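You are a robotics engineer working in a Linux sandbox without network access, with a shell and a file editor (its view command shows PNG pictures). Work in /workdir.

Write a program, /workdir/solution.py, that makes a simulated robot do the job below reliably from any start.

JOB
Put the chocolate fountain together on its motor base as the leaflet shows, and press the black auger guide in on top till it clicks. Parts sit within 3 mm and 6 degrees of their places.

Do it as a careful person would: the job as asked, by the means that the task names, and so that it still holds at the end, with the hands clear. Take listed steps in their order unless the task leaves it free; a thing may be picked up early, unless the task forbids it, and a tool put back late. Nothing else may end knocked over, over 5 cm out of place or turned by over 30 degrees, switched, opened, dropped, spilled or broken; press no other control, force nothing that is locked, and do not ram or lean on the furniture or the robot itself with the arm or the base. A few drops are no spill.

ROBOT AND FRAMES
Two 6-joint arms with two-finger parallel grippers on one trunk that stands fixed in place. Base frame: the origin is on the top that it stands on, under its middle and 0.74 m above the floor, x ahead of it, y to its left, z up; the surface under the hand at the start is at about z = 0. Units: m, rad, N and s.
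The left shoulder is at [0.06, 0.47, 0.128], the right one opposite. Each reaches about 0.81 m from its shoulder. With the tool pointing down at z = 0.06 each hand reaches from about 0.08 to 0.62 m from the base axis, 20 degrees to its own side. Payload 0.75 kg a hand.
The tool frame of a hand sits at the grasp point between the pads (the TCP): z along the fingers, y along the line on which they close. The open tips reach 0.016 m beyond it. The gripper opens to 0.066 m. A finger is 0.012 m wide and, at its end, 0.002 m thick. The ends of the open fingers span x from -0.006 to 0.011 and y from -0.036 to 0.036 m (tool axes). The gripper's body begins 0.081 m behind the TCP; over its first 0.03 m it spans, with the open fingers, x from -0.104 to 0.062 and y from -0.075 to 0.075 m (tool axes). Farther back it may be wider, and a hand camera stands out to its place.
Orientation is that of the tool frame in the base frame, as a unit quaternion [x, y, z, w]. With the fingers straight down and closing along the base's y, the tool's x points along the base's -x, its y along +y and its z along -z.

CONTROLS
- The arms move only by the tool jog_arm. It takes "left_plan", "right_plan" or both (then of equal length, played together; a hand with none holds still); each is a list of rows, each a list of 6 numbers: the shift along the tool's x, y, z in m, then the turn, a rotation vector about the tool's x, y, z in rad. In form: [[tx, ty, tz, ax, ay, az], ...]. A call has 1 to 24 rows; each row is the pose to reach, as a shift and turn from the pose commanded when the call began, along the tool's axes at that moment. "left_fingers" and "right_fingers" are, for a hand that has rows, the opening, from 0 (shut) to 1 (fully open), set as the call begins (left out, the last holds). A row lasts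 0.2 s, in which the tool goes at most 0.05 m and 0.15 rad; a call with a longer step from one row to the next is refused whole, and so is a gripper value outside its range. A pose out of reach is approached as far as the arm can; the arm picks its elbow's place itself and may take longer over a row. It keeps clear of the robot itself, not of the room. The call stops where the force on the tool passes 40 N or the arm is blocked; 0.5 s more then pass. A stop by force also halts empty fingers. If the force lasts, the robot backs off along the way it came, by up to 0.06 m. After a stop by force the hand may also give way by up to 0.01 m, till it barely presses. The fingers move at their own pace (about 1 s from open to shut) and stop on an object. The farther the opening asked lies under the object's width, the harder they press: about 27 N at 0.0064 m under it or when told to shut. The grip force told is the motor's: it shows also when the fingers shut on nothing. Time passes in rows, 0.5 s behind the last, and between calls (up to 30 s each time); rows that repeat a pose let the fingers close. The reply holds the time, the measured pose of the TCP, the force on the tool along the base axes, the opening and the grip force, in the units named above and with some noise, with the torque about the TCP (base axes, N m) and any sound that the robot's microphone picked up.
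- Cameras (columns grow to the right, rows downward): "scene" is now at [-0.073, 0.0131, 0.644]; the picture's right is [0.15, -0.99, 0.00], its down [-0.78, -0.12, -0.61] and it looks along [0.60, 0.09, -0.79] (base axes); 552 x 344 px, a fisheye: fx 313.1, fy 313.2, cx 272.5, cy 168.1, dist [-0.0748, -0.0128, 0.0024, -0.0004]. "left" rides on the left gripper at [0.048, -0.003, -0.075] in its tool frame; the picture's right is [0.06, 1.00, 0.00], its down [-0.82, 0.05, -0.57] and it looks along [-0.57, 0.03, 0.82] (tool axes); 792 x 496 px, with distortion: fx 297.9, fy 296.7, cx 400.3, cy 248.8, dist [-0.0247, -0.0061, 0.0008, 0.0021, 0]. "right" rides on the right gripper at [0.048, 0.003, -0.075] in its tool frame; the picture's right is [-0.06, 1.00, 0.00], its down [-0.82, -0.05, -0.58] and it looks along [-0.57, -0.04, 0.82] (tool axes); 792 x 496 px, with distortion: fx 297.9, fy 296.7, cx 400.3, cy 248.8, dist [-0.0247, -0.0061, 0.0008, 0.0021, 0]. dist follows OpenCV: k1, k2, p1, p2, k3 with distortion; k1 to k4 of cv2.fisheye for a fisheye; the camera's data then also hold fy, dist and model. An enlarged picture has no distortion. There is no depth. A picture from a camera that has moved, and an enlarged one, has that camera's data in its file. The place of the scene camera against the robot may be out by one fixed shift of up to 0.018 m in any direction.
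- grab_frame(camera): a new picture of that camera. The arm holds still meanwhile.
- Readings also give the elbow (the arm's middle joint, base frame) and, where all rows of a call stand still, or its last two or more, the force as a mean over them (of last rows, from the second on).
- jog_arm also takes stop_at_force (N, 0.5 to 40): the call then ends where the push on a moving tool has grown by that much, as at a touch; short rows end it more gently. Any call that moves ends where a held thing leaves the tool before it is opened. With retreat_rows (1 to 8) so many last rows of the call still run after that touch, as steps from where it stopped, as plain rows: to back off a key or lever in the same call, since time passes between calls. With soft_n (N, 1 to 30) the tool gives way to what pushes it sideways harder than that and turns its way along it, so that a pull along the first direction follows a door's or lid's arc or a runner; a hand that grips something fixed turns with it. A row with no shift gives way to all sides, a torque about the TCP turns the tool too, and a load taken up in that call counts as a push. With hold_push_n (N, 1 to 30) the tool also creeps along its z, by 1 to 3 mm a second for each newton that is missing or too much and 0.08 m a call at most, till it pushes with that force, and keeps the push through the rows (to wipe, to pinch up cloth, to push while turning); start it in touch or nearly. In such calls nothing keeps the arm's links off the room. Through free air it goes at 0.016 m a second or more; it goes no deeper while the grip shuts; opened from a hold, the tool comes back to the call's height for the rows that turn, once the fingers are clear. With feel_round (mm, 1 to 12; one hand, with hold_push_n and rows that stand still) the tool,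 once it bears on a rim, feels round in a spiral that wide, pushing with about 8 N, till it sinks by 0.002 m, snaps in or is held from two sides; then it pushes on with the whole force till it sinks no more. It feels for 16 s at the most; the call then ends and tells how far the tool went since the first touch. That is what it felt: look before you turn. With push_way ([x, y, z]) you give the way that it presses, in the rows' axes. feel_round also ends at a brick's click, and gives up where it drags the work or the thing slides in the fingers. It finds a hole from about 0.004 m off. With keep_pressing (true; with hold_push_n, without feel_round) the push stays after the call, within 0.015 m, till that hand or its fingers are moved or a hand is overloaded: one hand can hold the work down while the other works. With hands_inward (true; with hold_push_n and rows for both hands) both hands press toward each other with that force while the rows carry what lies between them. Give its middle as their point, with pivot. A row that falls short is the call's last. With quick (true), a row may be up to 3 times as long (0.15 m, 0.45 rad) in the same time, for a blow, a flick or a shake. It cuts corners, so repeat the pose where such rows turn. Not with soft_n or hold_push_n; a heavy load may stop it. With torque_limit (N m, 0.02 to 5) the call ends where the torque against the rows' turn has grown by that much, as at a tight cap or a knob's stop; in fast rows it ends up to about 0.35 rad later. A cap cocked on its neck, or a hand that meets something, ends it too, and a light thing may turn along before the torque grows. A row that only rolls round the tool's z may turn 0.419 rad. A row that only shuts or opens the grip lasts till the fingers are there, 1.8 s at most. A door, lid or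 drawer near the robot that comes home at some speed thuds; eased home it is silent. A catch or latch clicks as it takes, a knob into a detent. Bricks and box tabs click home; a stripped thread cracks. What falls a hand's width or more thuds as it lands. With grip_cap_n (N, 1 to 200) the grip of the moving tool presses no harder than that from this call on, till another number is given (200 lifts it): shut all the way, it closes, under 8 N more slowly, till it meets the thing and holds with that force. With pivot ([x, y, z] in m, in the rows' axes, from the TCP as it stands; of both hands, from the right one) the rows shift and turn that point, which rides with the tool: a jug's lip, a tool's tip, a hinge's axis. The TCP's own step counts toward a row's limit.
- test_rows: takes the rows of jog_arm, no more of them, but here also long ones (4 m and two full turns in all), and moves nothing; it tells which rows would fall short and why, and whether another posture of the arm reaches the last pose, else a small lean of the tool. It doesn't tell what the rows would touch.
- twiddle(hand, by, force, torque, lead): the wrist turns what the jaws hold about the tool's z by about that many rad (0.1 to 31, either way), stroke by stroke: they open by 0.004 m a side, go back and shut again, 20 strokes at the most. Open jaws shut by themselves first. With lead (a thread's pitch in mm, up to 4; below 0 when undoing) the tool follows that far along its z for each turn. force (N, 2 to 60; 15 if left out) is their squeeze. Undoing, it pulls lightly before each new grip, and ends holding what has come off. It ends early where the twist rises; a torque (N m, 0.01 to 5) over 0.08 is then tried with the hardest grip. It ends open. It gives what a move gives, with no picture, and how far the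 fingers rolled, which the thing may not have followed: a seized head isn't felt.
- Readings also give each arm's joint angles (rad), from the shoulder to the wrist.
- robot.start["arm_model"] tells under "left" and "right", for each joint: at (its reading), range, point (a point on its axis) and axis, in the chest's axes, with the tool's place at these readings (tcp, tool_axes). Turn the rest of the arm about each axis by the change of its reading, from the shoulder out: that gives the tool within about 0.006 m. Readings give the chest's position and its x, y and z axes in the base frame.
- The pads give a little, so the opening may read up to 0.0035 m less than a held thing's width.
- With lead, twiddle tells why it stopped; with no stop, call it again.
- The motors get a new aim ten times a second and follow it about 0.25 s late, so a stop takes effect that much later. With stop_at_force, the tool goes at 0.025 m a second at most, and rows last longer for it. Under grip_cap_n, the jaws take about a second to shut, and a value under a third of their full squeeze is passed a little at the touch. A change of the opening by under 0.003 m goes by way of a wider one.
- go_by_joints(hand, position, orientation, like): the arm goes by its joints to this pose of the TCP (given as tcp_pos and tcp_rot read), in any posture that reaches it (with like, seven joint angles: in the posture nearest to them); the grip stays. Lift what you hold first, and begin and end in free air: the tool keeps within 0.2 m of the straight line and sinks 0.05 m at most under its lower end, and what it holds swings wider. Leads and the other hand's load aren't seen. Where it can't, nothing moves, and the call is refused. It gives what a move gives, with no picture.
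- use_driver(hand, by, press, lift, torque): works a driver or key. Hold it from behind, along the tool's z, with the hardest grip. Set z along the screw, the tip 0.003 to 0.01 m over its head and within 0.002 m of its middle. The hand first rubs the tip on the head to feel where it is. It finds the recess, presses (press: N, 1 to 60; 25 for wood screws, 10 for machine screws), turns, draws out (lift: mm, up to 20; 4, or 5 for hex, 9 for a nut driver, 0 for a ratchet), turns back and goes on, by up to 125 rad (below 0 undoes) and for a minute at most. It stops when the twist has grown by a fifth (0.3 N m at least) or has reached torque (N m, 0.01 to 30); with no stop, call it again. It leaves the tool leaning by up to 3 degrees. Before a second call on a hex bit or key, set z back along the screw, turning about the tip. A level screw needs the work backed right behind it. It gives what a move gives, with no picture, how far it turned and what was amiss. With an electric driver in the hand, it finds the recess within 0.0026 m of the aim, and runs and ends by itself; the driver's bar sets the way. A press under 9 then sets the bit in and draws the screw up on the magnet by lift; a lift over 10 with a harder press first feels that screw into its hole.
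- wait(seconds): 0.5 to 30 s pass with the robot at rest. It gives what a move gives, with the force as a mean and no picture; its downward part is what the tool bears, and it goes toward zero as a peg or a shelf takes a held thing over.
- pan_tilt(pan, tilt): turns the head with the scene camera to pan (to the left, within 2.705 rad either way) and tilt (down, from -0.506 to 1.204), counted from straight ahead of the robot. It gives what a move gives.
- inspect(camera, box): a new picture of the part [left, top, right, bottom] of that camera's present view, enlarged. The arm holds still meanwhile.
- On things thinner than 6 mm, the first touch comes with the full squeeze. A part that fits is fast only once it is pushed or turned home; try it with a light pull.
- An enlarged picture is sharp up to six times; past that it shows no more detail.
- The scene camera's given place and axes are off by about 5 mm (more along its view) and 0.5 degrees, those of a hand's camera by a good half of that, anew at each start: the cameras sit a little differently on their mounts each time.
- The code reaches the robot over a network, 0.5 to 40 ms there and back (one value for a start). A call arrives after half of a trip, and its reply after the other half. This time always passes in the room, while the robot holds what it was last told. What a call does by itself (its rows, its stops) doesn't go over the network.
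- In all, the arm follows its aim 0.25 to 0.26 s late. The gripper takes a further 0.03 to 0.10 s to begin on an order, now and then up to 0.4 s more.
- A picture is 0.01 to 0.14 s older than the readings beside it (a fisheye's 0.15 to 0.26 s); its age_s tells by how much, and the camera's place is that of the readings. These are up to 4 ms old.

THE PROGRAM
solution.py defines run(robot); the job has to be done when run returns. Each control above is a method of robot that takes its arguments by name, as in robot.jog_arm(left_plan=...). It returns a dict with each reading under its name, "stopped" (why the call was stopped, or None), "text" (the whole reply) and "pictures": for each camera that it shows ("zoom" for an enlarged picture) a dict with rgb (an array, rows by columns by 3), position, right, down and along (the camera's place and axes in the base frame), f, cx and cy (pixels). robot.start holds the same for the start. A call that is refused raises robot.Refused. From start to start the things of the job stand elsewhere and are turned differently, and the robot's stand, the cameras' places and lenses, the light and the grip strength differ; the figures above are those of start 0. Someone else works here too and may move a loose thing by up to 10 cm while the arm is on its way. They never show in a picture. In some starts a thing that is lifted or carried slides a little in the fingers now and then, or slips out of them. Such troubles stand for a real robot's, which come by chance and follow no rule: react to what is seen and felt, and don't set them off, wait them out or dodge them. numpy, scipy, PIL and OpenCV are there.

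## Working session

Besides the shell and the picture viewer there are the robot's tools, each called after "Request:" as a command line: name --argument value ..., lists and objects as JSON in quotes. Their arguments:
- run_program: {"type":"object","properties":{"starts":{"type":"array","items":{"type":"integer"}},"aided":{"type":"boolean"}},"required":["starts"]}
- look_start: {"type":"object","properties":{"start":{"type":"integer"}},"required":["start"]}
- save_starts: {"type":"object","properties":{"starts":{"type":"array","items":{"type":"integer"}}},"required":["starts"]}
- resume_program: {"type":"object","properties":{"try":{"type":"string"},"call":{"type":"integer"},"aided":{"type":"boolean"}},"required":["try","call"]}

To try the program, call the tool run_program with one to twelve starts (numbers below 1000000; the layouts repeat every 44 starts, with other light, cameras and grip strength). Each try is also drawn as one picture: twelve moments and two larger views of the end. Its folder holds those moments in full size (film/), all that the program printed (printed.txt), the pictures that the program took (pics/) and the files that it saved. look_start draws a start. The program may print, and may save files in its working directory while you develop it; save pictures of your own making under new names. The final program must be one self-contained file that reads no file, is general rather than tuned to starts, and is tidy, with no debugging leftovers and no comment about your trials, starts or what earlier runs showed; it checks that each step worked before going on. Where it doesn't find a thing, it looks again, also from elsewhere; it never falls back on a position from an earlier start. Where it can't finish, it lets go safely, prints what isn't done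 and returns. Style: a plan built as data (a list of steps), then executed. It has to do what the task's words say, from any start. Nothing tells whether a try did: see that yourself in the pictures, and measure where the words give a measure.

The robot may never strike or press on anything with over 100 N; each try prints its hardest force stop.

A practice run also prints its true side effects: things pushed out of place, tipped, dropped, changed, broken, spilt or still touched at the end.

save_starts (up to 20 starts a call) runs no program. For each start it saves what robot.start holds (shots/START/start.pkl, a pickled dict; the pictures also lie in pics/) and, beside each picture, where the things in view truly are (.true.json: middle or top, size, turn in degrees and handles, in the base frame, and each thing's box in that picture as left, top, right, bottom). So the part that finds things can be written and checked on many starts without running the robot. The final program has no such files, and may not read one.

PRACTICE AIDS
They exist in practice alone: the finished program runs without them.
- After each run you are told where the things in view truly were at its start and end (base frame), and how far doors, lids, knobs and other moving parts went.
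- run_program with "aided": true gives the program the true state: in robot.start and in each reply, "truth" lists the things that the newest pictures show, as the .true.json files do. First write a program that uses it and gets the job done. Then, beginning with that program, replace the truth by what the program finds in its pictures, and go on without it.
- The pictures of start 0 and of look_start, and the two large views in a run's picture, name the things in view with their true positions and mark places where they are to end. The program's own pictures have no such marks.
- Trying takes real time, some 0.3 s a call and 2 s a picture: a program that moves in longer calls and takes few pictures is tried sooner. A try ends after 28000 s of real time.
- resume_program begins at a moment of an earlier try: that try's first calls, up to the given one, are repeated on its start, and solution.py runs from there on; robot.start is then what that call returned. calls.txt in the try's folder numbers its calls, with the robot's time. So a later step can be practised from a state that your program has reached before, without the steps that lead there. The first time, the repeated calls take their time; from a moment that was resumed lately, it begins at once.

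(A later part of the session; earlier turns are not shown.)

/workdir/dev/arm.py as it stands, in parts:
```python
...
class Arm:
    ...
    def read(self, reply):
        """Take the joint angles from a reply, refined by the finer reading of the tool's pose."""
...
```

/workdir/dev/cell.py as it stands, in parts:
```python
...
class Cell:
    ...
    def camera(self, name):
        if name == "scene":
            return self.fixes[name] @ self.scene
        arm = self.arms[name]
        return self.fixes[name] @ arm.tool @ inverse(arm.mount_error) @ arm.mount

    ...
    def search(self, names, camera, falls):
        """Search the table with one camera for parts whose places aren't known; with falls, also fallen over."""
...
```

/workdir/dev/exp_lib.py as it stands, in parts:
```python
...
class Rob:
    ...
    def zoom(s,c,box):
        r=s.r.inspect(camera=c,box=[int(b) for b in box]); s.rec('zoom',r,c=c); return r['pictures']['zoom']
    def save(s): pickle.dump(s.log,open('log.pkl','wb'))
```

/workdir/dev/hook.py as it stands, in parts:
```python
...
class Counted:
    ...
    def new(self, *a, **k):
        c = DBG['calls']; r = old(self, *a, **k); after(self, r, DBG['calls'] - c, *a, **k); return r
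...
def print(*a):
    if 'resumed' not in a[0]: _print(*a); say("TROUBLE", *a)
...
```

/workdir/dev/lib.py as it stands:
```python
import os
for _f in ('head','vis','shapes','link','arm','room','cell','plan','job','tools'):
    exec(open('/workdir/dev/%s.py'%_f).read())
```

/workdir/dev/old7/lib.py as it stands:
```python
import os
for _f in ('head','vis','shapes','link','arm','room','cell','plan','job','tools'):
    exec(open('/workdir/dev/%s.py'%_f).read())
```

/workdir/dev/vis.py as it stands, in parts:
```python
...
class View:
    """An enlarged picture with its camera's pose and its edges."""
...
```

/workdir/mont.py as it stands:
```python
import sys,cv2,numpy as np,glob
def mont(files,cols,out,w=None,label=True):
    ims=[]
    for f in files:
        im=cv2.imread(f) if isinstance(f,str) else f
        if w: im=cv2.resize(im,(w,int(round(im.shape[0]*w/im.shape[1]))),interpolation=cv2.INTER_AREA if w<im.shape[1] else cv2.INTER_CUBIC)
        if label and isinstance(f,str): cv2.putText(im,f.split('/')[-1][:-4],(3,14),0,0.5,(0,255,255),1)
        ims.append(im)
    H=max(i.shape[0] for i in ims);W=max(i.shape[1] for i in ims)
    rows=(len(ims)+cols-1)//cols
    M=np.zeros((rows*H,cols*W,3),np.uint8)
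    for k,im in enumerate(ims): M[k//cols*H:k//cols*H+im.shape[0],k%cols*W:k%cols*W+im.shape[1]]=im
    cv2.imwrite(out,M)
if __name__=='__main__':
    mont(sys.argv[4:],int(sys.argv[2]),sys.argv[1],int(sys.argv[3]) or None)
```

Request:
run_program --starts '[30,31,32,33,35,36,37,38,39,40]' --aided true

```text
start 30: the program ran to its end; ended at 742 s after 681 calls; force stops 0; side effects: none; picture: runs/067_start30/film.png
truly, at the start (base frame, m): fountain motor base middle [0.343, 0.015, 0.046], turned -87.0 degrees; fountain basin middle [0.396, 0.267, 0.021], turned -85.0 degrees; auger middle [0.216, 0.318, 0.083], turned -85.0 degrees; fountain column middle [0.098, -0.09, 0.074], turned 69.0 degrees; large tier middle [0.386, -0.305, 0.017], turned -169.0 degrees; medium tier middle [0.44, -0.115, 0.017], turned -90.0 degrees; small tier middle [0.177, -0.301, 0.017], turned -146.0 degrees; crown middle [0.268, -0.15, 0.011], turned 131.0 degrees; auger guide middle [0.475, 0.101, 0.017], turned -58.0 degrees; auger stand middle [0.216, 0.318, 0.015], turned -85.0 degrees; leaflet middle [0.619, 0.01, 0.133], turned -90.0 degrees; purple tea tin middle [0.345, -0.44, 0.03], turned -65.0 degrees
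truly, at the end (base frame, m): fountain motor base middle [0.343, 0.015, 0.046], turned -87.0 degrees; fountain basin middle [0.344, 0.015, 0.083], turned -116.0 degrees; auger middle [0.344, 0.015, 0.145], turned -63.0 degrees; fountain column middle [0.344, 0.015, 0.14], turned 95.0 degrees; large tier middle [0.344, 0.015, 0.124], turned -151.0 degrees; medium tier middle [0.344, 0.016, 0.15], turned -85.0 degrees; small tier middle [0.344, 0.016, 0.176], turned 133.0 degrees; crown middle [0.344, 0.015, 0.211], turned 123.0 degrees; auger guide middle [0.344, 0.015, 0.223], turned -51.0 degrees; purple tea tin middle [0.345, -0.44, 0.03], turned -65.0 degrees; auger stand middle [0.215, 0.319, 0.015], turned -85.0 degrees; green tea tin middle [0.435, -0.44, 0.03], turned -92.0 degrees; red tea tin middle [0.345, -0.525, 0.03], turned -74.0 degrees; yellow tea tin middle [0.435, -0.525, 0.03], turned -101.0 degrees; tea scoop middle [0.245, -0.53, 0.009], turned -90.0 degrees; blue tea tin middle [0.345, -0.61, 0.03], turned -83.0 degrees
Trouble: the basin has slipped out.
Trouble: the auger has slipped out.
Trouble: the large tier isn't where it was.
Trouble: the right arm didn't get there: stopped in row 8 (right hand): the held thing left the tool; the commanded pose is now the measured one.
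Trouble: the right arm didn't get there: stopped in row 9 (right hand): the held thing left the tool; the commanded pose is now the measured one.
Trouble: the large tier has slipped out.
Trouble: the right arm didn't get there: stopped in row 10 (right hand): the held thing left the tool; the commanded pose is now the measured one.
Done: all parts sit in their places, and the auger guide has clicked.

start 31: the program ran to its end; ended at 571 s after 320 calls; force stops 0; side effects: none; picture: runs/067_start31/film.png
truly, at the start (base frame, m): fountain motor base middle [0.287, 0.101, 0.046], turned 158.0 degrees; fountain basin middle [0.305, 0.31, 0.021], turned -90.0 degrees; auger middle [0.098, 0.343, 0.083], turned -117.0 degrees; fountain column middle [0.058, 0.095, 0.074], turned -55.0 degrees; large tier middle [0.294, -0.227, 0.017], turned -92.0 degrees; medium tier middle [0.335, -0.078, 0.017], turned -90.0 degrees; small tier middle [0.005, -0.273, 0.017], turned -152.0 degrees; crown middle [0.132, -0.114, 0.011], turned 33.0 degrees; auger guide middle [0.044, -0.079, 0.017], turned 138.0 degrees; leaflet middle [0.519, 0.06, 0.133], turned -90.0 degrees; green tea tin middle [0.335, -0.39, 0.03], turned -92.0 degrees; purple tea tin middle [0.245, -0.39, 0.03], turned -65.0 degrees; auger stand middle [0.098, 0.343, 0.015], turned -117.0 degrees; yellow tea tin middle [0.335, -0.475, 0.03], turned -101.0 degrees; red tea tin middle [0.245, -0.475, 0.03], turned -74.0 degrees
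truly, at the end (base frame, m): fountain motor base middle [0.287, 0.101, 0.046], turned 158.0 degrees; fountain basin middle [0.327, 0.009, 0.063], turned -92.0 degrees; auger middle [0.098, 0.343, 0.083], turned -117.0 degrees; fountain column middle [0.058, 0.095, 0.074], turned -55.0 degrees; large tier middle [0.294, -0.227, 0.017], turned -93.0 degrees; medium tier middle [0.343, -0.111, 0.017], turned -93.0 degrees; small tier middle [0.005, -0.273, 0.017], turned -152.0 degrees; crown middle [0.132, -0.114, 0.011], turned 33.0 degrees; auger guide middle [0.044, -0.079, 0.017], turned 138.0 degrees; green tea tin middle [0.335, -0.39, 0.03], turned -92.0 degrees; purple tea tin middle [0.245, -0.39, 0.03], turned -65.0 degrees; yellow tea tin middle [0.335, -0.475, 0.03], turned -101.0 degrees; red tea tin middle [0.245, -0.475, 0.03], turned -74.0 degrees; black tea tin middle [0.335, -0.56, 0.03], turned -110.0 degrees; blue tea tin middle [0.245, -0.56, 0.03], turned -83.0 degrees; auger stand middle [0.098, 0.343, 0.015], turned -117.0 degrees
Trouble: the basin has slipped out.
Trouble: the basin isn't to be seen.
Trouble: the basin isn't to be seen.
Trouble: the basin isn't to be seen.
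Trouble: the basin isn't to be seen.

start 32: the program ran to its end; ended at 1006 s after 426 calls; force stops 0; side effects: none; picture: runs/067_start32/film.png
truly, at the start (base frame, m): fountain motor base middle [0.299, -0.011, 0.046], turned -83.0 degrees; fountain basin middle [0.388, 0.252, 0.021], turned -178.0 degrees; auger middle [0.152, 0.274, 0.083], turned -91.0 degrees; fountain column middle [0.192, 0.183, 0.074], turned 72.0 degrees; large tier middle [0.412, -0.29, 0.017], turned -91.0 degrees; medium tier middle [0.44, -0.115, 0.017], turned -90.0 degrees; small tier middle [0.26, -0.231, 0.017], turned -94.0 degrees; crown middle [0.144, -0.05, 0.011], turned -172.0 degrees; auger guide middle [0.163, -0.134, 0.017], turned 41.0 degrees; purple tea tin middle [0.345, -0.44, 0.03], turned -65.0 degrees; green tea tin middle [0.435, -0.44, 0.03], turned -92.0 degrees; auger stand middle [0.152, 0.274, 0.015], turned -91.0 degrees; red tea tin middle [0.345, -0.525, 0.03], turned -74.0 degrees; leaflet middle [0.619, 0.01, 0.133], turned -90.0 degrees; yellow tea tin middle [0.435, -0.525, 0.03], turned -101.0 degrees; tea scoop middle [0.245, -0.53, 0.009], turned -90.0 degrees
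truly, at the end (base frame, m): fountain motor base middle [0.299, -0.011, 0.046], turned -83.0 degrees; fountain basin middle [0.298, -0.011, 0.083], turned 151.0 degrees; auger middle [0.258, 0.064, 0.103], turned -147.0 degrees; fountain column middle [0.192, 0.183, 0.074], turned 72.0 degrees; large tier middle [0.412, -0.29, 0.017], turned -91.0 degrees; medium tier middle [0.44, -0.115, 0.017], turned -90.0 degrees; small tier middle [0.26, -0.231, 0.017], turned -94.0 degrees; crown middle [0.144, -0.05, 0.011], turned -172.0 degrees; auger guide middle [0.163, -0.134, 0.017], turned 41.0 degrees; purple tea tin middle [0.345, -0.44, 0.03], turned -65.0 degrees; green tea tin middle [0.435, -0.44, 0.03], turned -92.0 degrees; red tea tin middle [0.345, -0.525, 0.03], turned -74.0 degrees; yellow tea tin middle [0.435, -0.525, 0.03], turned -101.0 degrees; tea scoop middle [0.245, -0.53, 0.009], turned -90.0 degrees; auger stand middle [0.151, 0.277, 0.015], turned -91.0 degrees; blue tea tin middle [0.345, -0.61, 0.03], turned -83.0 degrees
Trouble: the basin has slipped out.
Trouble: the auger has slipped out.
Trouble: the auger is out of reach.
Trouble: the auger is out of reach.
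Trouble: the auger isn't to be seen.
Trouble: the auger isn't to be seen.

start 33: the program ran to its end; ended at 532 s after 478 calls; force stops 0; side effects: none; picture: runs/067_start33/film.png
truly, at the start (base frame, m): fountain motor base middle [0.176, 0.098, 0.046], turned 175.0 degrees; fountain basin middle [0.39, 0.39, 0.021], turned -90.0 degrees; auger middle [0.199, 0.383, 0.083], turned -60.0 degrees; fountain column middle [0.124, 0.23, 0.074], turned 167.0 degrees; large tier middle [0.41, -0.128, 0.017], turned -94.0 degrees; medium tier middle [0.435, 0.039, 0.017], turned -95.0 degrees; small tier middle [0.195, -0.172, 0.017], turned 52.0 degrees; crown middle [0.319, 0.144, 0.011], turned -168.0 degrees; auger guide middle [0.293, 0.018, 0.017], turned -155.0 degrees; purple tea tin middle [0.345, -0.29, 0.03], turned -65.0 degrees; auger stand middle [0.199, 0.383, 0.015], turned -60.0 degrees; green tea tin middle [0.435, -0.29, 0.03], turned -92.0 degrees; leaflet middle [0.619, 0.16, 0.133], turned -90.0 degrees; red tea tin middle [0.345, -0.375, 0.03], turned -74.0 degrees; tea scoop middle [0.245, -0.38, 0.009], turned -90.0 degrees; yellow tea tin middle [0.435, -0.375, 0.03], turned -101.0 degrees
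truly, at the end (base frame, m): fountain motor base middle [0.176, 0.098, 0.046], turned 175.0 degrees; fountain basin middle [0.176, 0.098, 0.083], turned -112.0 degrees; auger middle [0.177, 0.098, 0.145], turned -94.0 degrees; fountain column middle [0.177, 0.098, 0.14], turned -71.0 degrees; large tier middle [0.176, 0.098, 0.124], turned -57.0 degrees; medium tier middle [0.177, 0.098, 0.15], turned -115.0 degrees; small tier middle [0.177, 0.098, 0.176], turned 13.0 degrees; crown middle [0.077, 0.046, 0.011], turned 86.0 degrees; auger guide middle [0.293, 0.018, 0.017], turned -155.0 degrees; red tea tin middle [0.345, -0.375, 0.03], turned -74.0 degrees; purple tea tin middle [0.345, -0.29, 0.03], turned -65.0 degrees; tea scoop middle [0.245, -0.38, 0.009], turned -90.0 degrees; blue tea tin middle [0.345, -0.46, 0.03], turned -83.0 degrees; yellow tea tin middle [0.435, -0.375, 0.03], turned -101.0 degrees; green tea tin middle [0.435, -0.29, 0.03], turned -92.0 degrees; black tea tin middle [0.435, -0.46, 0.03], turned -110.0 degrees
Trouble: the basin has slipped out.
Trouble: the medium tier has slipped out.
Trouble: the crown has slipped out.
Trouble: the left arm didn't get there: it fell short.
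Trouble: the left arm didn't get there: it fell short.
Trouble: the left arm didn't get there: it fell short.
Trouble: the left arm didn't get there: it fell short.

start 35: the program ran to its end; ended at 126 s after 138 calls; force stops 0; side effects: none; picture: runs/067_start35/film.png
truly, at the start (base frame, m): fountain motor base middle [0.227, 0.196, 0.046], turned -21.0 degrees; fountain basin middle [0.431, 0.477, 0.021], turned -168.0 degrees; auger middle [0.156, 0.348, 0.083], turned -91.0 degrees; fountain column middle [0.12, 0.045, 0.074], turned 34.0 degrees; large tier middle [0.472, -0.2, 0.017], turned -102.0 degrees; medium tier middle [0.428, 0.025, 0.017], turned -87.0 degrees; small tier middle [0.143, -0.264, 0.017], turned -67.0 degrees; crown middle [0.165, -0.149, 0.011], turned 154.0 degrees; auger guide middle [0.361, 0.225, 0.017], turned 107.0 degrees; leaflet middle [0.619, 0.11, 0.133], turned -90.0 degrees; purple tea tin middle [0.345, -0.34, 0.03], turned -65.0 degrees; green tea tin middle [0.435, -0.34, 0.03], turned -92.0 degrees; auger stand middle [0.156, 0.348, 0.015], turned -91.0 degrees; red tea tin middle [0.345, -0.425, 0.03], turned -74.0 degrees; yellow tea tin middle [0.435, -0.425, 0.03], turned -101.0 degrees; tea scoop middle [0.245, -0.43, 0.009], turned -90.0 degrees
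truly, at the end (base frame, m): fountain motor base middle [0.227, 0.196, 0.046], turned -21.0 degrees; fountain basin middle [0.268, 0.314, 0.05], turned 160.0 degrees; auger middle [0.155, 0.35, 0.083], turned -86.0 degrees; fountain column middle [0.12, 0.045, 0.074], turned 34.0 degrees; large tier middle [0.472, -0.2, 0.017], turned -102.0 degrees; medium tier middle [0.428, 0.025, 0.017], turned -87.0 degrees; small tier middle [0.143, -0.264, 0.017], turned -67.0 degrees; crown middle [0.165, -0.149, 0.011], turned 154.0 degrees; auger guide middle [0.361, 0.225, 0.017], turned 107.0 degrees; purple tea tin middle [0.345, -0.34, 0.03], turned -65.0 degrees; red tea tin middle [0.345, -0.425, 0.03], turned -74.0 degrees; green tea tin middle [0.435, -0.34, 0.03], turned -92.0 degrees; yellow tea tin middle [0.435, -0.425, 0.03], turned -101.0 degrees; auger stand middle [0.155, 0.35, 0.015], turned -89.0 degrees; blue tea tin middle [0.345, -0.51, 0.03], turned -83.0 degrees; tea scoop middle [0.245, -0.43, 0.009], turned -90.0 degrees
Trouble: the left arm didn't get there: stopped in row 10 (left hand): the held thing left the tool; the commanded pose is now the measured one.
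Trouble: the basin has slipped out.
Trouble: the left hand's camera doesn't see the tower.
Trouble: the left hand's camera doesn't see the tower.
Trouble: the left hand's camera doesn't see the tower.

start 36: the program ran to its end; ended at 345 s after 261 calls; force stops 0; side effects: none; picture: runs/067_start36/film.png
truly, at the start (base frame, m): fountain motor base middle [0.403, 0.074, 0.046], turned -38.0 degrees; fountain basin middle [0.389, 0.305, 0.021], turned 5.0 degrees; auger middle [0.225, 0.239, 0.083], turned -95.0 degrees; fountain column middle [0.118, 0.194, 0.074], turned 105.0 degrees; large tier middle [0.377, -0.302, 0.017], turned 81.0 degrees; medium tier middle [0.421, -0.115, 0.017], turned -103.0 degrees; small tier middle [0.139, -0.277, 0.017], turned 73.0 degrees; crown middle [0.137, -0.015, 0.011], turned 7.0 degrees; auger guide middle [0.242, 0.153, 0.017], turned -65.0 degrees; auger stand middle [0.225, 0.239, 0.015], turned -95.0 degrees; leaflet middle [0.619, 0.01, 0.133], turned -90.0 degrees; purple tea tin middle [0.345, -0.44, 0.03], turned -65.0 degrees; green tea tin middle [0.435, -0.44, 0.03], turned -92.0 degrees; red tea tin middle [0.345, -0.525, 0.03], turned -74.0 degrees
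truly, at the end (base frame, m): fountain motor base middle [0.403, 0.074, 0.046], turned -38.0 degrees; fountain basin middle [0.403, 0.073, 0.083], turned -40.0 degrees; auger middle [0.398, 0.074, 0.145], turned -97.0 degrees; fountain column middle [0.354, 0.08, 0.241], turned -108.0 degrees; large tier middle [0.377, -0.302, 0.017], turned 81.0 degrees; medium tier middle [0.421, -0.115, 0.017], turned -103.0 degrees; small tier middle [0.139, -0.277, 0.017], turned 73.0 degrees; crown middle [0.137, -0.015, 0.011], turned 7.0 degrees; auger guide middle [0.242, 0.153, 0.017], turned -65.0 degrees; leaflet middle [0.619, 0.01, 0.133], turned -90.0 degrees; purple tea tin middle [0.345, -0.44, 0.03], turned -65.0 degrees; green tea tin middle [0.435, -0.44, 0.03], turned -92.0 degrees; red tea tin middle [0.345, -0.525, 0.03], turned -74.0 degrees; yellow tea tin middle [0.435, -0.525, 0.03], turned -101.0 degrees; tea scoop middle [0.245, -0.53, 0.009], turned -90.0 degrees; blue tea tin middle [0.345, -0.61, 0.03], turned -83.0 degrees
Trouble: the basin has slipped out.
Trouble: the column has slipped out.
Trouble: the left arm didn't get there: it fell short.
Trouble: the column isn't where it was.
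Trouble: the column isn't where it was.
Trouble: the column isn't where it was.

start 37: the program ran to its end; ended at 940 s after 420 calls; force stops 0; side effects: none; picture: runs/067_start37/film.png
truly, at the start (base frame, m): fountain motor base middle [0.383, 0.048, 0.046], turned 169.0 degrees; fountain basin middle [0.394, 0.257, 0.021], turned -92.0 degrees; auger middle [0.148, 0.275, 0.083], turned -110.0 degrees; fountain column middle [0.187, 0.171, 0.074], turned 33.0 degrees; large tier middle [0.466, -0.31, 0.017], turned -98.0 degrees; medium tier middle [0.42, -0.141, 0.017], turned -102.0 degrees; small tier middle [0.158, -0.039, 0.017], turned 24.0 degrees; crown middle [0.18, -0.21, 0.011], turned -143.0 degrees; auger guide middle [0.234, -0.313, 0.017], turned 155.0 degrees; purple tea tin middle [0.345, -0.44, 0.03], turned -65.0 degrees; green tea tin middle [0.435, -0.44, 0.03], turned -92.0 degrees; leaflet middle [0.619, 0.01, 0.133], turned -90.0 degrees; auger stand middle [0.148, 0.275, 0.015], turned -110.0 degrees; red tea tin middle [0.345, -0.525, 0.03], turned -74.0 degrees; yellow tea tin middle [0.435, -0.525, 0.03], turned -101.0 degrees; tea scoop middle [0.245, -0.53, 0.009], turned -90.0 degrees
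truly, at the end (base frame, m): fountain motor base middle [0.383, 0.048, 0.046], turned 169.0 degrees; fountain basin middle [0.384, 0.048, 0.083], turned -122.0 degrees; auger middle [0.454, 0.055, 0.104], turned 83.0 degrees; fountain column middle [0.187, 0.171, 0.074], turned 33.0 degrees; large tier middle [0.466, -0.31, 0.017], turned -98.0 degrees; medium tier middle [0.42, -0.141, 0.017], turned -102.0 degrees; small tier middle [0.158, -0.039, 0.017], turned 24.0 degrees; crown middle [0.18, -0.21, 0.011], turned -143.0 degrees; auger guide middle [0.234, -0.313, 0.017], turned 155.0 degrees; purple tea tin middle [0.345, -0.44, 0.03], turned -65.0 degrees; green tea tin middle [0.435, -0.44, 0.03], turned -92.0 degrees; red tea tin middle [0.345, -0.525, 0.03], turned -74.0 degrees; yellow tea tin middle [0.435, -0.525, 0.03], turned -101.0 degrees; tea scoop middle [0.245, -0.53, 0.009], turned -90.0 degrees; auger stand middle [0.148, 0.275, 0.015], turned -110.0 degrees; blue tea tin middle [0.345, -0.61, 0.03], turned -83.0 degrees
Trouble: the basin isn't where it was.
Trouble: the auger has slipped out.
Trouble: the auger is out of reach.
Trouble: the auger is out of reach.
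Trouble: the auger is out of reach.
Trouble: the auger is out of reach.

start 38: the program ran to its end; ended at 811 s after 615 calls; force stops 0; side effects: none; picture: runs/067_start38/film.png
truly, at the start (base frame, m): fountain motor base middle [0.308, 0.023, 0.046], turned -99.0 degrees; fountain basin middle [0.392, 0.259, 0.021], turned -94.0 degrees; auger middle [0.149, 0.282, 0.083], turned -122.0 degrees; fountain column middle [0.076, 0.125, 0.074], turned 64.0 degrees; large tier middle [0.46, -0.29, 0.017], turned -100.0 degrees; medium tier middle [0.411, -0.125, 0.017], turned -81.0 degrees; small tier middle [0.103, -0.268, 0.017], turned 172.0 degrees; crown middle [0.212, -0.185, 0.011], turned 51.0 degrees; auger guide middle [0.106, -0.021, 0.017], turned 134.0 degrees; leaflet middle [0.617, 0.027, 0.133], turned -90.0 degrees; auger stand middle [0.149, 0.282, 0.015], turned -122.0 degrees; purple tea tin middle [0.345, -0.44, 0.03], turned -65.0 degrees; green tea tin middle [0.435, -0.44, 0.03], turned -92.0 degrees; red tea tin middle [0.345, -0.525, 0.03], turned -74.0 degrees; tea scoop middle [0.245, -0.53, 0.009], turned -90.0 degrees; yellow tea tin middle [0.435, -0.525, 0.03], turned -101.0 degrees
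truly, at the end (base frame, m): fountain motor base middle [0.308, 0.023, 0.046], turned -99.0 degrees; fountain basin middle [0.308, 0.024, 0.083], turned -122.0 degrees; auger middle [0.308, 0.023, 0.145], turned -85.0 degrees; fountain column middle [0.309, 0.024, 0.14], turned 28.0 degrees; large tier middle [0.309, 0.024, 0.124], turned -56.0 degrees; medium tier middle [0.309, 0.024, 0.15], turned -67.0 degrees; small tier middle [0.309, 0.024, 0.176], turned -160.0 degrees; crown middle [0.316, 0.024, 0.219], turned 54.0 degrees; auger guide middle [0.106, -0.021, 0.017], turned 134.0 degrees; purple tea tin middle [0.345, -0.44, 0.03], turned -65.0 degrees; green tea tin middle [0.435, -0.44, 0.03], turned -92.0 degrees; red tea tin middle [0.345, -0.525, 0.03], turned -74.0 degrees; yellow tea tin middle [0.435, -0.525, 0.03], turned -101.0 degrees; auger stand middle [0.146, 0.282, 0.015], turned -122.0 degrees; tea scoop middle [0.245, -0.53, 0.009], turned -90.0 degrees; blue tea tin middle [0.345, -0.61, 0.03], turned -83.0 degrees
Trouble: the column has slipped out.
Trouble: the crown has slipped out.
Trouble: the crown is out of reach.
Trouble: the crown isn't to be seen.
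Trouble: the crown is out of reach.
Trouble: the crown is out of reach.

start 39: the program ran to its end; ended at 800 s after 389 calls; force stops 0; side effects: none; picture: runs/067_start39/film.png
truly, at the start (base frame, m): fountain motor base middle [0.321, 0.027, 0.046], turned -90.0 degrees; fountain basin middle [0.389, 0.304, 0.021], turned -86.0 degrees; auger middle [0.219, 0.173, 0.083], turned -101.0 degrees; fountain column middle [0.162, -0.059, 0.074], turned 136.0 degrees; large tier middle [0.47, -0.309, 0.017], turned -96.0 degrees; medium tier middle [0.404, -0.132, 0.017], turned -95.0 degrees; small tier middle [0.14, -0.252, 0.017], turned 178.0 degrees; crown middle [0.247, -0.258, 0.011], turned -151.0 degrees; auger guide middle [0.263, -0.143, 0.017], turned 166.0 degrees; auger stand middle [0.219, 0.173, 0.015], turned -101.0 degrees; leaflet middle [0.619, 0.01, 0.133], turned -90.0 degrees; purple tea tin middle [0.345, -0.44, 0.03], turned -65.0 degrees; green tea tin middle [0.435, -0.44, 0.03], turned -92.0 degrees; red tea tin middle [0.345, -0.525, 0.03], turned -74.0 degrees; yellow tea tin middle [0.435, -0.525, 0.03], turned -101.0 degrees; tea scoop middle [0.245, -0.53, 0.009], turned -90.0 degrees
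truly, at the end (base frame, m): fountain motor base middle [0.321, 0.027, 0.046], turned -90.0 degrees; fountain basin middle [0.435, 0.042, 0.053], turned -118.0 degrees; auger middle [0.219, 0.173, 0.083], turned -101.0 degrees; fountain column middle [0.162, -0.059, 0.074], turned 136.0 degrees; large tier middle [0.47, -0.309, 0.017], turned -96.0 degrees; medium tier middle [0.404, -0.132, 0.017], turned -95.0 degrees; small tier middle [0.14, -0.252, 0.017], turned 178.0 degrees; crown middle [0.247, -0.258, 0.011], turned -151.0 degrees; auger guide middle [0.263, -0.143, 0.017], turned 166.0 degrees; purple tea tin middle [0.345, -0.44, 0.03], turned -65.0 degrees; green tea tin middle [0.435, -0.44, 0.03], turned -92.0 degrees; red tea tin middle [0.345, -0.525, 0.03], turned -74.0 degrees; yellow tea tin middle [0.435, -0.525, 0.03], turned -101.0 degrees; tea scoop middle [0.245, -0.53, 0.009], turned -90.0 degrees; auger stand middle [0.219, 0.173, 0.015], turned -101.0 degrees; blue tea tin middle [0.345, -0.61, 0.03], turned -83.0 degrees
Trouble: the basin has slipped out.
Trouble: the basin isn't to be seen.
Trouble: the basin isn't to be seen.
Trouble: the basin isn't to be seen.
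Trouble: the basin isn't to be seen.

start 40: the program ran to its end; ended at 636 s after 559 calls; force stops 0; side effects: none; picture: runs/067_start40/film.png
truly, at the start (base frame, m): fountain motor base middle [0.352, 0.14, 0.046], turned -66.0 degrees; fountain basin middle [0.381, 0.364, 0.021], turned -92.0 degrees; auger middle [0.152, 0.379, 0.083], turned -112.0 degrees; fountain column middle [0.172, 0.16, 0.074], turned -43.0 degrees; large tier middle [0.379, -0.193, 0.017], turned -95.0 degrees; medium tier middle [0.442, -0.032, 0.017], turned -94.0 degrees; small tier middle [0.157, -0.161, 0.017], turned -81.0 degrees; crown middle [0.088, 0.063, 0.011], turned 166.0 degrees; auger guide middle [0.317, -0.024, 0.017], turned -62.0 degrees; black tea tin middle [0.435, -0.51, 0.03], turned -110.0 degrees; yellow tea tin middle [0.435, -0.425, 0.03], turned -101.0 degrees; blue tea tin middle [0.345, -0.51, 0.03], turned -83.0 degrees; red tea tin middle [0.345, -0.425, 0.03], turned -74.0 degrees; green tea tin middle [0.435, -0.34, 0.03], turned -92.0 degrees; purple tea tin middle [0.345, -0.34, 0.03], turned -65.0 degrees; tea scoop middle [0.245, -0.43, 0.009], turned -90.0 degrees
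truly, at the end (base frame, m): fountain motor base middle [0.352, 0.14, 0.046], turned -66.0 degrees; fountain basin middle [0.352, 0.14, 0.083], turned -123.0 degrees; fountain column middle [0.352, 0.14, 0.14], turned 28.0 degrees; large tier middle [0.353, 0.14, 0.124], turned -93.0 degrees; medium tier middle [0.352, 0.139, 0.15], turned -82.0 degrees; small tier middle [0.352, 0.14, 0.176], turned -63.0 degrees; crown middle [0.352, 0.14, 0.211], turned -137.0 degrees; auger guide middle [0.352, 0.14, 0.223], turned -31.0 degrees; purple tea tin middle [0.345, -0.34, 0.03], turned -65.0 degrees; red tea tin middle [0.345, -0.425, 0.03], turned -74.0 degrees; green tea tin middle [0.435, -0.34, 0.03], turned -92.0 degrees; yellow tea tin middle [0.435, -0.425, 0.03], turned -101.0 degrees; auger stand middle [0.15, 0.379, 0.015], turned -112.0 degrees; tea scoop middle [0.245, -0.43, 0.009], turned -90.0 degrees; blue tea tin middle [0.345, -0.51, 0.03], turned -83.0 degrees; black tea tin middle [0.435, -0.51, 0.03], turned -110.0 degrees
Trouble: the small tier has slipped out.
Trouble: the auger guide has slipped out.
Done: all parts sit in their places, and the auger guide has clicked.
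```

```bash
cd /workdir; for s in 30 31 32 33 35 36 37 38 39 40; do echo "== $s"; grep -h "MOVED\|TEXT\|STOPPED" runs/067_start$s/dbg.txt | grep -v "sank and bears" | cut -c1-150 | head -9; done
```

```text
== 30
c54 MOVED DROP ('basin', 'above', 0, 0) [-5 -4 55 -7 4]
c147 MOVED DROP ('auger', 'lined', 0, 0) [-1 1 21 5 -0]
c298 MOVED large tier [0.386, -0.305, 0.017] [0.305, -0.264, 0.017] tilt 0
c337 STOPPED jog_arm stopped in row 8 (right hand): the held thing left the tool
c368 STOPPED jog_arm stopped in row 9 (right hand): the held thing left the tool
c419 MOVED DROP ('large tier', 'lined', 0, 0) [0 -0 57 -4 3]
c461 STOPPED jog_arm stopped in row 10 (right hand): the held thing left the tool
c673 TEXT heard: snap
== 31
c52 MOVED DROP ('basin', 'above', 4, 0) [0 -13 58 -12 -2]
c56 MOVED fountain basin [0.31, 0.039, 0.082] [0.327, 0.009, 0.063] tilt 28
c56 MOVED medium tier [0.335, -0.078, 0.017] [0.343, -0.111, 0.017] tilt 0
== 32
c68 MOVED DROP ('basin', 'lined', 3, 3) [4 3 33 2 4]
c121 MOVED DROP ('auger', 'above', 0, 0) [-2 5 50 22 21]
== 33
c68 MOVED DROP ('basin', 'lined', 6, 0) [6 0 34 1 4]
c255 MOVED auger [0.175, 0.099, 0.145] [0.178, 0.096, 0.145] tilt 2
c363 MOVED DROP ('medium tier', 'above', 0, 0) [-1 -0 124 -30 -11]
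c364 TEXT heard: thud
c464 MOVED DROP ('crown', 'above', 0, 0) [-1 -1 58 1 -5]
c468 TEXT left hand out of reach, approached as far as the arm can: row 4 (row 4: joint 5 at its end (1 is at the shoulder); short by 0.005 m and 0.0 
c471 TEXT left hand out of reach, approached as far as the arm can: row 1 (row 1: joint 5 at its end (1 is at the shoulder); short by 0.003 m and 0.01
c474 TEXT left hand out of reach, approached as far as the arm can: row 1 (row 1: joint 5 at its end (1 is at the shoulder); short by 0.003 m and 0.01
c477 TEXT left hand out of reach, approached as far as the arm can: row 1 (row 1: joint 5 at its end (1 is at the shoulder); short by 0.003 m and 0.01
== 35
c47 STOPPED jog_arm stopped in row 10 (left hand): the held thing left the tool
c93 MOVED DROP ('basin', 'above', 0, 10) [-2 10 59 11 7]
c94 MOVED auger [0.156, 0.348, 0.083] [0.15, 0.351, 0.083] tilt 4
c97 MOVED fountain basin [0.218, 0.262, 0.083] [0.268, 0.314, 0.05] tilt 29
c97 MOVED auger [0.15, 0.351, 0.083] [0.155, 0.35, 0.083] tilt 0
== 36
c62 MOVED DROP ('basin', 'lined', 0, 0) [-1 0 34 -11 10]
c174 MOVED DROP ('column', 'above', 0, 0) [2 4 176 15 8]
c175 MOVED auger [0.403, 0.074, 0.145] [0.403, 0.078, 0.145] tilt 4
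c177 MOVED auger [0.4, 0.078, 0.145] [0.398, 0.074, 0.145] tilt 4
== 37
c31 MOVED fountain basin [0.394, 0.257, 0.021] [0.33, 0.301, 0.021] tilt 0
c152 MOVED DROP ('auger', 'lined', 4, 0) [6 1 22 1 -3]
== 38
c176 MOVED DROP ('column', 'lined', 5, 0) [4 1 134 -1 -4]
c425 MOVED DROP ('crown', 'lined', 4, 0) [5 1 18 7 1]
== 39
c56 MOVED DROP ('basin', 'above', 20, 0) [29 0 56 2 -2]
c60 MOVED fountain basin [0.401, 0.037, 0.075] [0.435, 0.042, 0.053] tilt 31
== 40
c385 MOVED DROP ('small tier', 'above', 0, 0) [-2 4 97 -17 -20]
c488 MOVED DROP ('auger guide', 'lined', 3, 0) [2 -0 16 2 4]
c551 TEXT heard: snap
```

```bash
cd /workdir && python - <<'EOF'
from PIL import Image
import glob
ims=[]
for s in (31,35,39,32,37,33,36,38):
    f=sorted(glob.glob(f'runs/067_start{s}/film/*'))
    if s==31: print(f)
    im=Image.open(f'runs/067_start{s}/film.png').convert('RGB')
    ims.append(im.crop((960,400,1280,600)).resize((480,300),Image.LANCZOS))
W=Image.new('RGB',(480*3,900))
for k,im in enumerate(ims): W.paste(im,((k%3)*480,(k//3)*300))
W.save('v/a.png')
EOF
```

```text
['runs/067_start31/film/00_0s.png', 'runs/067_start31/film/01_17s.png', 'runs/067_start31/film/02_34s.png', 'runs/067_start31/film/03_54s.png', 'runs/067_start31/film/04_69s.png', 'runs/067_start31/film/05_120s.png', 'runs/067_start31/film/06_181s.png', 'runs/067_start31/film/07_247s.png', 'runs/067_start31/film/08_332s.png', 'runs/067_start31/film/09_402s.png', 'runs/067_start31/film/10_505s.png', 'runs/067_start31/film/11_571s.png']
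```

View /workdir/v/a.png

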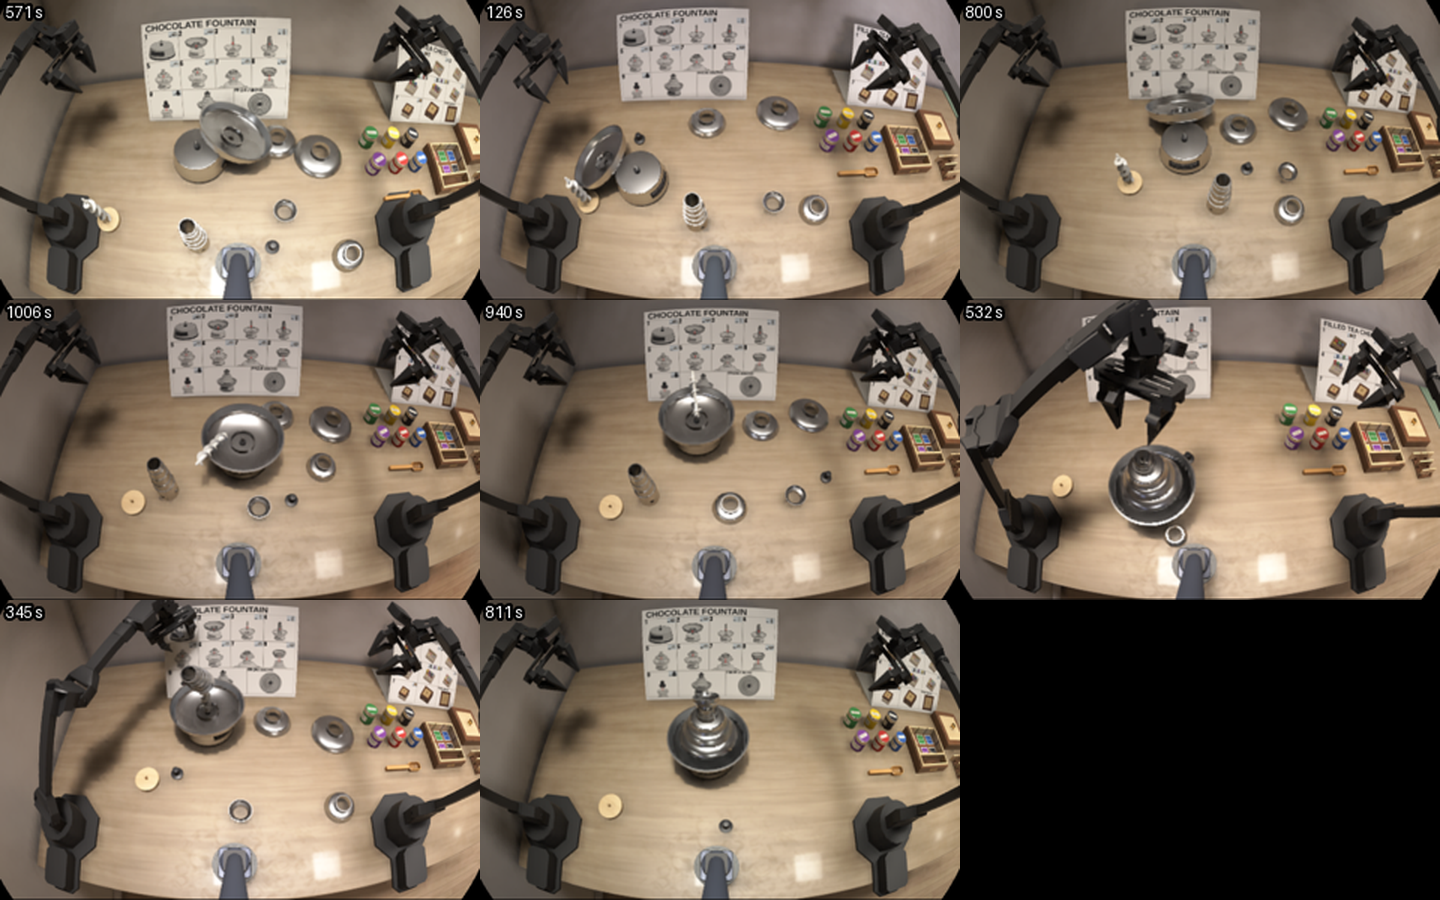

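```bash
cd /workdir && python - <<'EOF'
import glob,re,collections
C=collections.Counter(); n=0
for d in sorted(glob.glob('runs/*')):
    try: L=open(d+'/dbg.txt').read().split('\n')
    except OSError: continue
    n+=1
    for i,l in enumerate(L):
        if ('left the tool' in l and 'STOPPED' in l) or ('slipped out' in l and not any('DROP' in x or 'left the tool' in x for x in L[max(0,i-6):i])):
            prev=[x for x in L[max(0,i-40):i] if re.search(r' (fingers|pick|travel|bring|land|sight|gauge|press|check_grip) ',x)]
            part=[x for x in L[:i] if ' move ' in x]
            k=re.search(r' (fingers|pick|travel|bring|land|sight|gauge|press|check_grip) ',prev[-1])[1] if prev else '?'
            sights=sum('sight' in x for x in L[max([j for j in range(i) if ' move ' in L[j]],default=0):i])
            C[k,sights>0]+=1
print(n,C)
EOF
grep -A22 "DROP ('column'" runs/067_start36/dbg.txt | grep -v " confirm " | cut -c1-190; grep -h "see_on_tower column\|candidates column\| move \|look_before" runs/067_start36/dbg.txt | tail -7 | cut -c1-200; echo; grep -h "see_on_tower crown" runs/067_start38/dbg.txt | head -2 | cut -c1-200;  grep -h "see_on_tower auger\|candidates auger \|confirm auger score" runs/067_start32/dbg.txt | head -6 | cut -c1-200
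```

```text
138 Counter({('fingers', False): 21, ('check_grip', False): 4, ('land', True): 3})
c174 MOVED DROP ('column', 'above', 0, 0) [2 4 176 15 8]
c175 MOVED auger [0.403, 0.074, 0.145] [0.403, 0.078, 0.145] tilt 4
c176   creep [0.9 -0.7 0.6] [-0.0 0.0 0.0]
c176 TROUBLE Trouble: the column has slipped out.
c176 ===== again state_176 real 428s cpu 26s {'left': '[8 4 1 -3 1 -2]', 'right': '[17 -2 7 -40 -17 -18]'}
c177 MOVED auger [0.4, 0.078, 0.145] [0.398, 0.074, 0.145] tilt 4
c180   aim_at play moved [-0.5 0.9 2.9] F [5.9 -8.5 7.9] [-2.3 3.2 -6.2] dt 0.8
c180 TROUBLE Trouble: the left arm didn't get there: it fell short.
c180 ===== again state_180 real 445s cpu 26s {'left': '[8 4 1 -3 1 -2]', 'right': '[17 -2 7 -40 -17 -18]'}
c182   left rise miss [2.3 -2.1 -5.0 10.0 6.7] F [-0.3 1.5 -0.7] gap [65.0]
c183   left travel miss [-3.1 0.8 -7.9 -1.3 -2.6] F [4.0 -0.7 2.7] gap [65.0]
c184   right travel miss [-1.9 0.4 -0.2 3.2 1.1] F [3.3 -1.3 2.4] gap [65.9]
c185 #83 follow_tower Stack score 0.55 n562 moved [0.1 -0.0 0.1 0.6 4.8]
c212 #104 look_before_grip column score 0.17 n272 moved [16.7 27.7 28.9 -38.3 0.8]
c227 move column 6.41 left [-0.54 0.71 0.58 0.08 1.47 -1.12] [-1.14 0.53 1.57 -1.27 0.35 1.00] [39 23 119 39 23 98 0 0 83] lean 146
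c233 #122 look_before_grip column score 0.15 n256 moved [20.4 25.1 23.2 3.4 -2.8]
c251 #135 candidates column 1 1s 0.26[357 -435]0 0.23[295 -450]0 0.23[361 -440]0 0.23[105 -223]0 true [0.354, 0.08, 0.241]
c251 #136 candidates column 336 59s 0.49[560 151]48 0.48[561 150]50 0.46[561 151]47 0.44[558 151]43 true [0.354, 0.08, 0.241]
c254 move column 7.77 left [-0.55 0.72 0.58 0.07 1.46 -1.12] [-1.14 0.53 1.57 -1.24 0.36 0.98] [34 19 119 34 19 98 0 0 83] lean 146
c261 #141 look_before_grip column score 0.18 n266 moved [13.7 26.0 24.2 6.2 -23.8]

c439 #161 see_on_tower crown score 0.20 n1076 moved [1.4 1.1 18.4 70.3 -55.5] SEAT [1.4 1.1 18.4 70.3 -55.5] ERR [-6.1 0.3 9.9] tilt 28 A [-1.3 0.4 1.8] [-0.1 0.6 0.1]
c439 #161 see_on_tower crown score 0.00 n0 moved [0.0 0.0 0.0 0.0 0.0] sd [10.0 10.0 10.0] SEAT [1.4 1.1 18.4 70.3 -55.5] ERR [-6.1 0.3 9.9] tilt 28 A 
c19 #16 candidates auger stand 1 0s 0.89[154 271]0 0.64[577 -124]0 0.50[585 -126]0 0.42[16 -3]0 true [0.152, 0.274, 0.015]
c22 #23 candidates auger guide 1 0s 0.70[164 -137]0 0.48[570 -124]0 0.42[563 -122]0 0.35[554 -116]0 true [0.163, -0.134, 0.017]
c24 #26 confirm auger score 0.74 n336 moved [-0.9 -1.4 -0.1 3.2 5.9] at [154 270 83] tilt 0
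c76 #43 confirm auger score 0.73 n336 moved [0.2 0.3 -0.4 3.4 5.4] at [154 270 83] tilt 0
c142 #82 see_on_tower auger score 0.11 n695 moved [-17.0 8.4 -3.9 55.5 132.2] SEAT [-17.0 8.4 -3.9 55.5 132.2] ERR [33.4 -70.5 37.4] tilt 66 A [0.2 0.1 -0.6] [-0.1 2.0 -0.9]
c142 #82 see_on_tower auger score 0.00 n0 moved [0.0 0.0 0.0 0.0 0.0] sd [10.0 10.0 10.0] SEAT [-17.0 8.4 -3.9 55.5 132.2] ERR [33.4 -70.5 37.4] tilt 66 A 
```

```bash
cd /workdir/dev && cat > astray.py <<'EOF'
exec(open('/workdir/dev/lib.py').read())
import pickle,glob,sys,time
TRUE = {'motor base': 'fountain motor base', 'basin': 'fountain basin', 'column': 'fountain column'}
def load(s,name):
    out={}
    for f in sorted(glob.glob(f'/workdir/runs/067_start{s}/dbg/*.pkl')):
        d=pickle.load(open(f,'rb'))
        if d['who']=='candidates' and d['name']==name:
            p=d['pics'][0]; cam=p[4]; k='scene' if abs(cam[1,3])<0.05 and cam[2,3]>0.55 else 'left' if cam[1,3]>0 else 'right'
            if k not in out: out[k]=(View(dict(rgb=cv2.imdecode(p[0],1),f=p[1],cx=p[2],cy=p[3]),cam),d)
    return out
if __name__=='__main__':
  for s,name in ((31,'basin'),(39,'basin'),(32,'auger'),(37,'auger'),(36,'column'),(38,'crown')):
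    o=load(s,name); print(s,name,{k:np.round(v[0].camera[:3,3],2) for k,v in o.items()})
EOF
python astray.py; sed -n 1,12p tools.py; grep -h "see_on_tower\|candidates crown\|confirm crown" ../runs/067_start38/dbg.txt | tail -8 | cut -c1-170; python -c "
from PIL import Image;import glob
print(Image.open(sorted(glob.glob('/workdir/runs/067_start38/pics/*zoom.png'))[-1]).size)"; nproc
```

```text
31 basin {'scene': array([-0.07, -0.01,  0.64]), 'left': array([0.29, 0.42, 0.33])}
39 basin {'scene': array([-0.08,  0.  ,  0.66]), 'right': array([ 0.3 , -0.45,  0.32]), 'left': array([0.41, 0.3 , 0.32])}
32 auger {'scene': array([-0.07, -0.  ,  0.64]), 'right': array([ 0.31, -0.46,  0.32]), 'left': array([0.39, 0.29, 0.31])}
37 auger {'scene': array([-0.08,  0.  ,  0.65]), 'left': array([0.3 , 0.47, 0.32]), 'right': array([ 0.3 , -0.46,  0.32])}
36 column {'scene': array([-0.07,  0.  ,  0.65])}
38 crown {'left': array([0.3 , 0.45, 0.32]), 'right': array([ 0.3 , -0.46,  0.32])}
import pickle,glob,sys,os
sys.path.insert(0,'/workdir')
from mont import mont
np.set_printoptions(precision=4,suppress=True,linewidth=170)
TRUE={'motor base':'fountain motor base','basin':'fountain basin','column':'fountain column'}
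def overlay(view,items,others=(),scale=1,crop=None):
    im=cv2.cvtColor(view.rgb,cv2.COLOR_RGB2BGR)
    if scale!=1: im=cv2.resize(im,None,fx=scale,fy=scale,interpolation=cv2.INTER_CUBIC)
    allp=[]
    for k,(sh,T) in enumerate(items):
        P,N=outline(view,sh,T,[o for j,o in enumerate(items) if j!=k]+list(others),spacing=7/scale)
        U=(view.project(P)+0.5)*scale-0.5; allp.append(U)
c595 #257 confirm crown score 0.43 n295 moved [-4.3 -2.4 0.1 0.1 -0.5] at [563 -104 11] tilt 180
c595 #258 candidates crown 97 13s  true [0.316, 0.024, 0.219]
c603 #261 candidates crown 1 1s 0.33[423 -477]0 0.30[433 -429]0 0.28[87 -354]0 0.22[544 21]0 true [0.316, 0.024, 0.219]
c603 #262 candidates crown 97 12s 0.63[-63 -358]19 0.62[-50 -358]19 0.61[-50 -358]19 0.61[-63 -358]19 true [0.316, 0.024, 0.219]
c612 #265 candidates crown 1 1s 0.27[90 357]0 0.24[549 -61]0 true [0.316, 0.024, 0.219]
c612 #266 candidates crown 97 13s 0.69[-68 369]19 0.60[-50 369]18 0.59[101 363]19 0.58[82 354]19 true [0.316, 0.024, 0.219]
c613 #267 confirm crown score 0.59 n174 moved [-2.1 1.7 0.2 -13.5 -8.7] at [-70 371 16] tilt 19
c613 #268 confirm crown score 0.40 n114 moved [4.2 4.0 -0.6 -27.3 -12.2] at [-64 373 16] tilt 160
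(552, 552)
2
```

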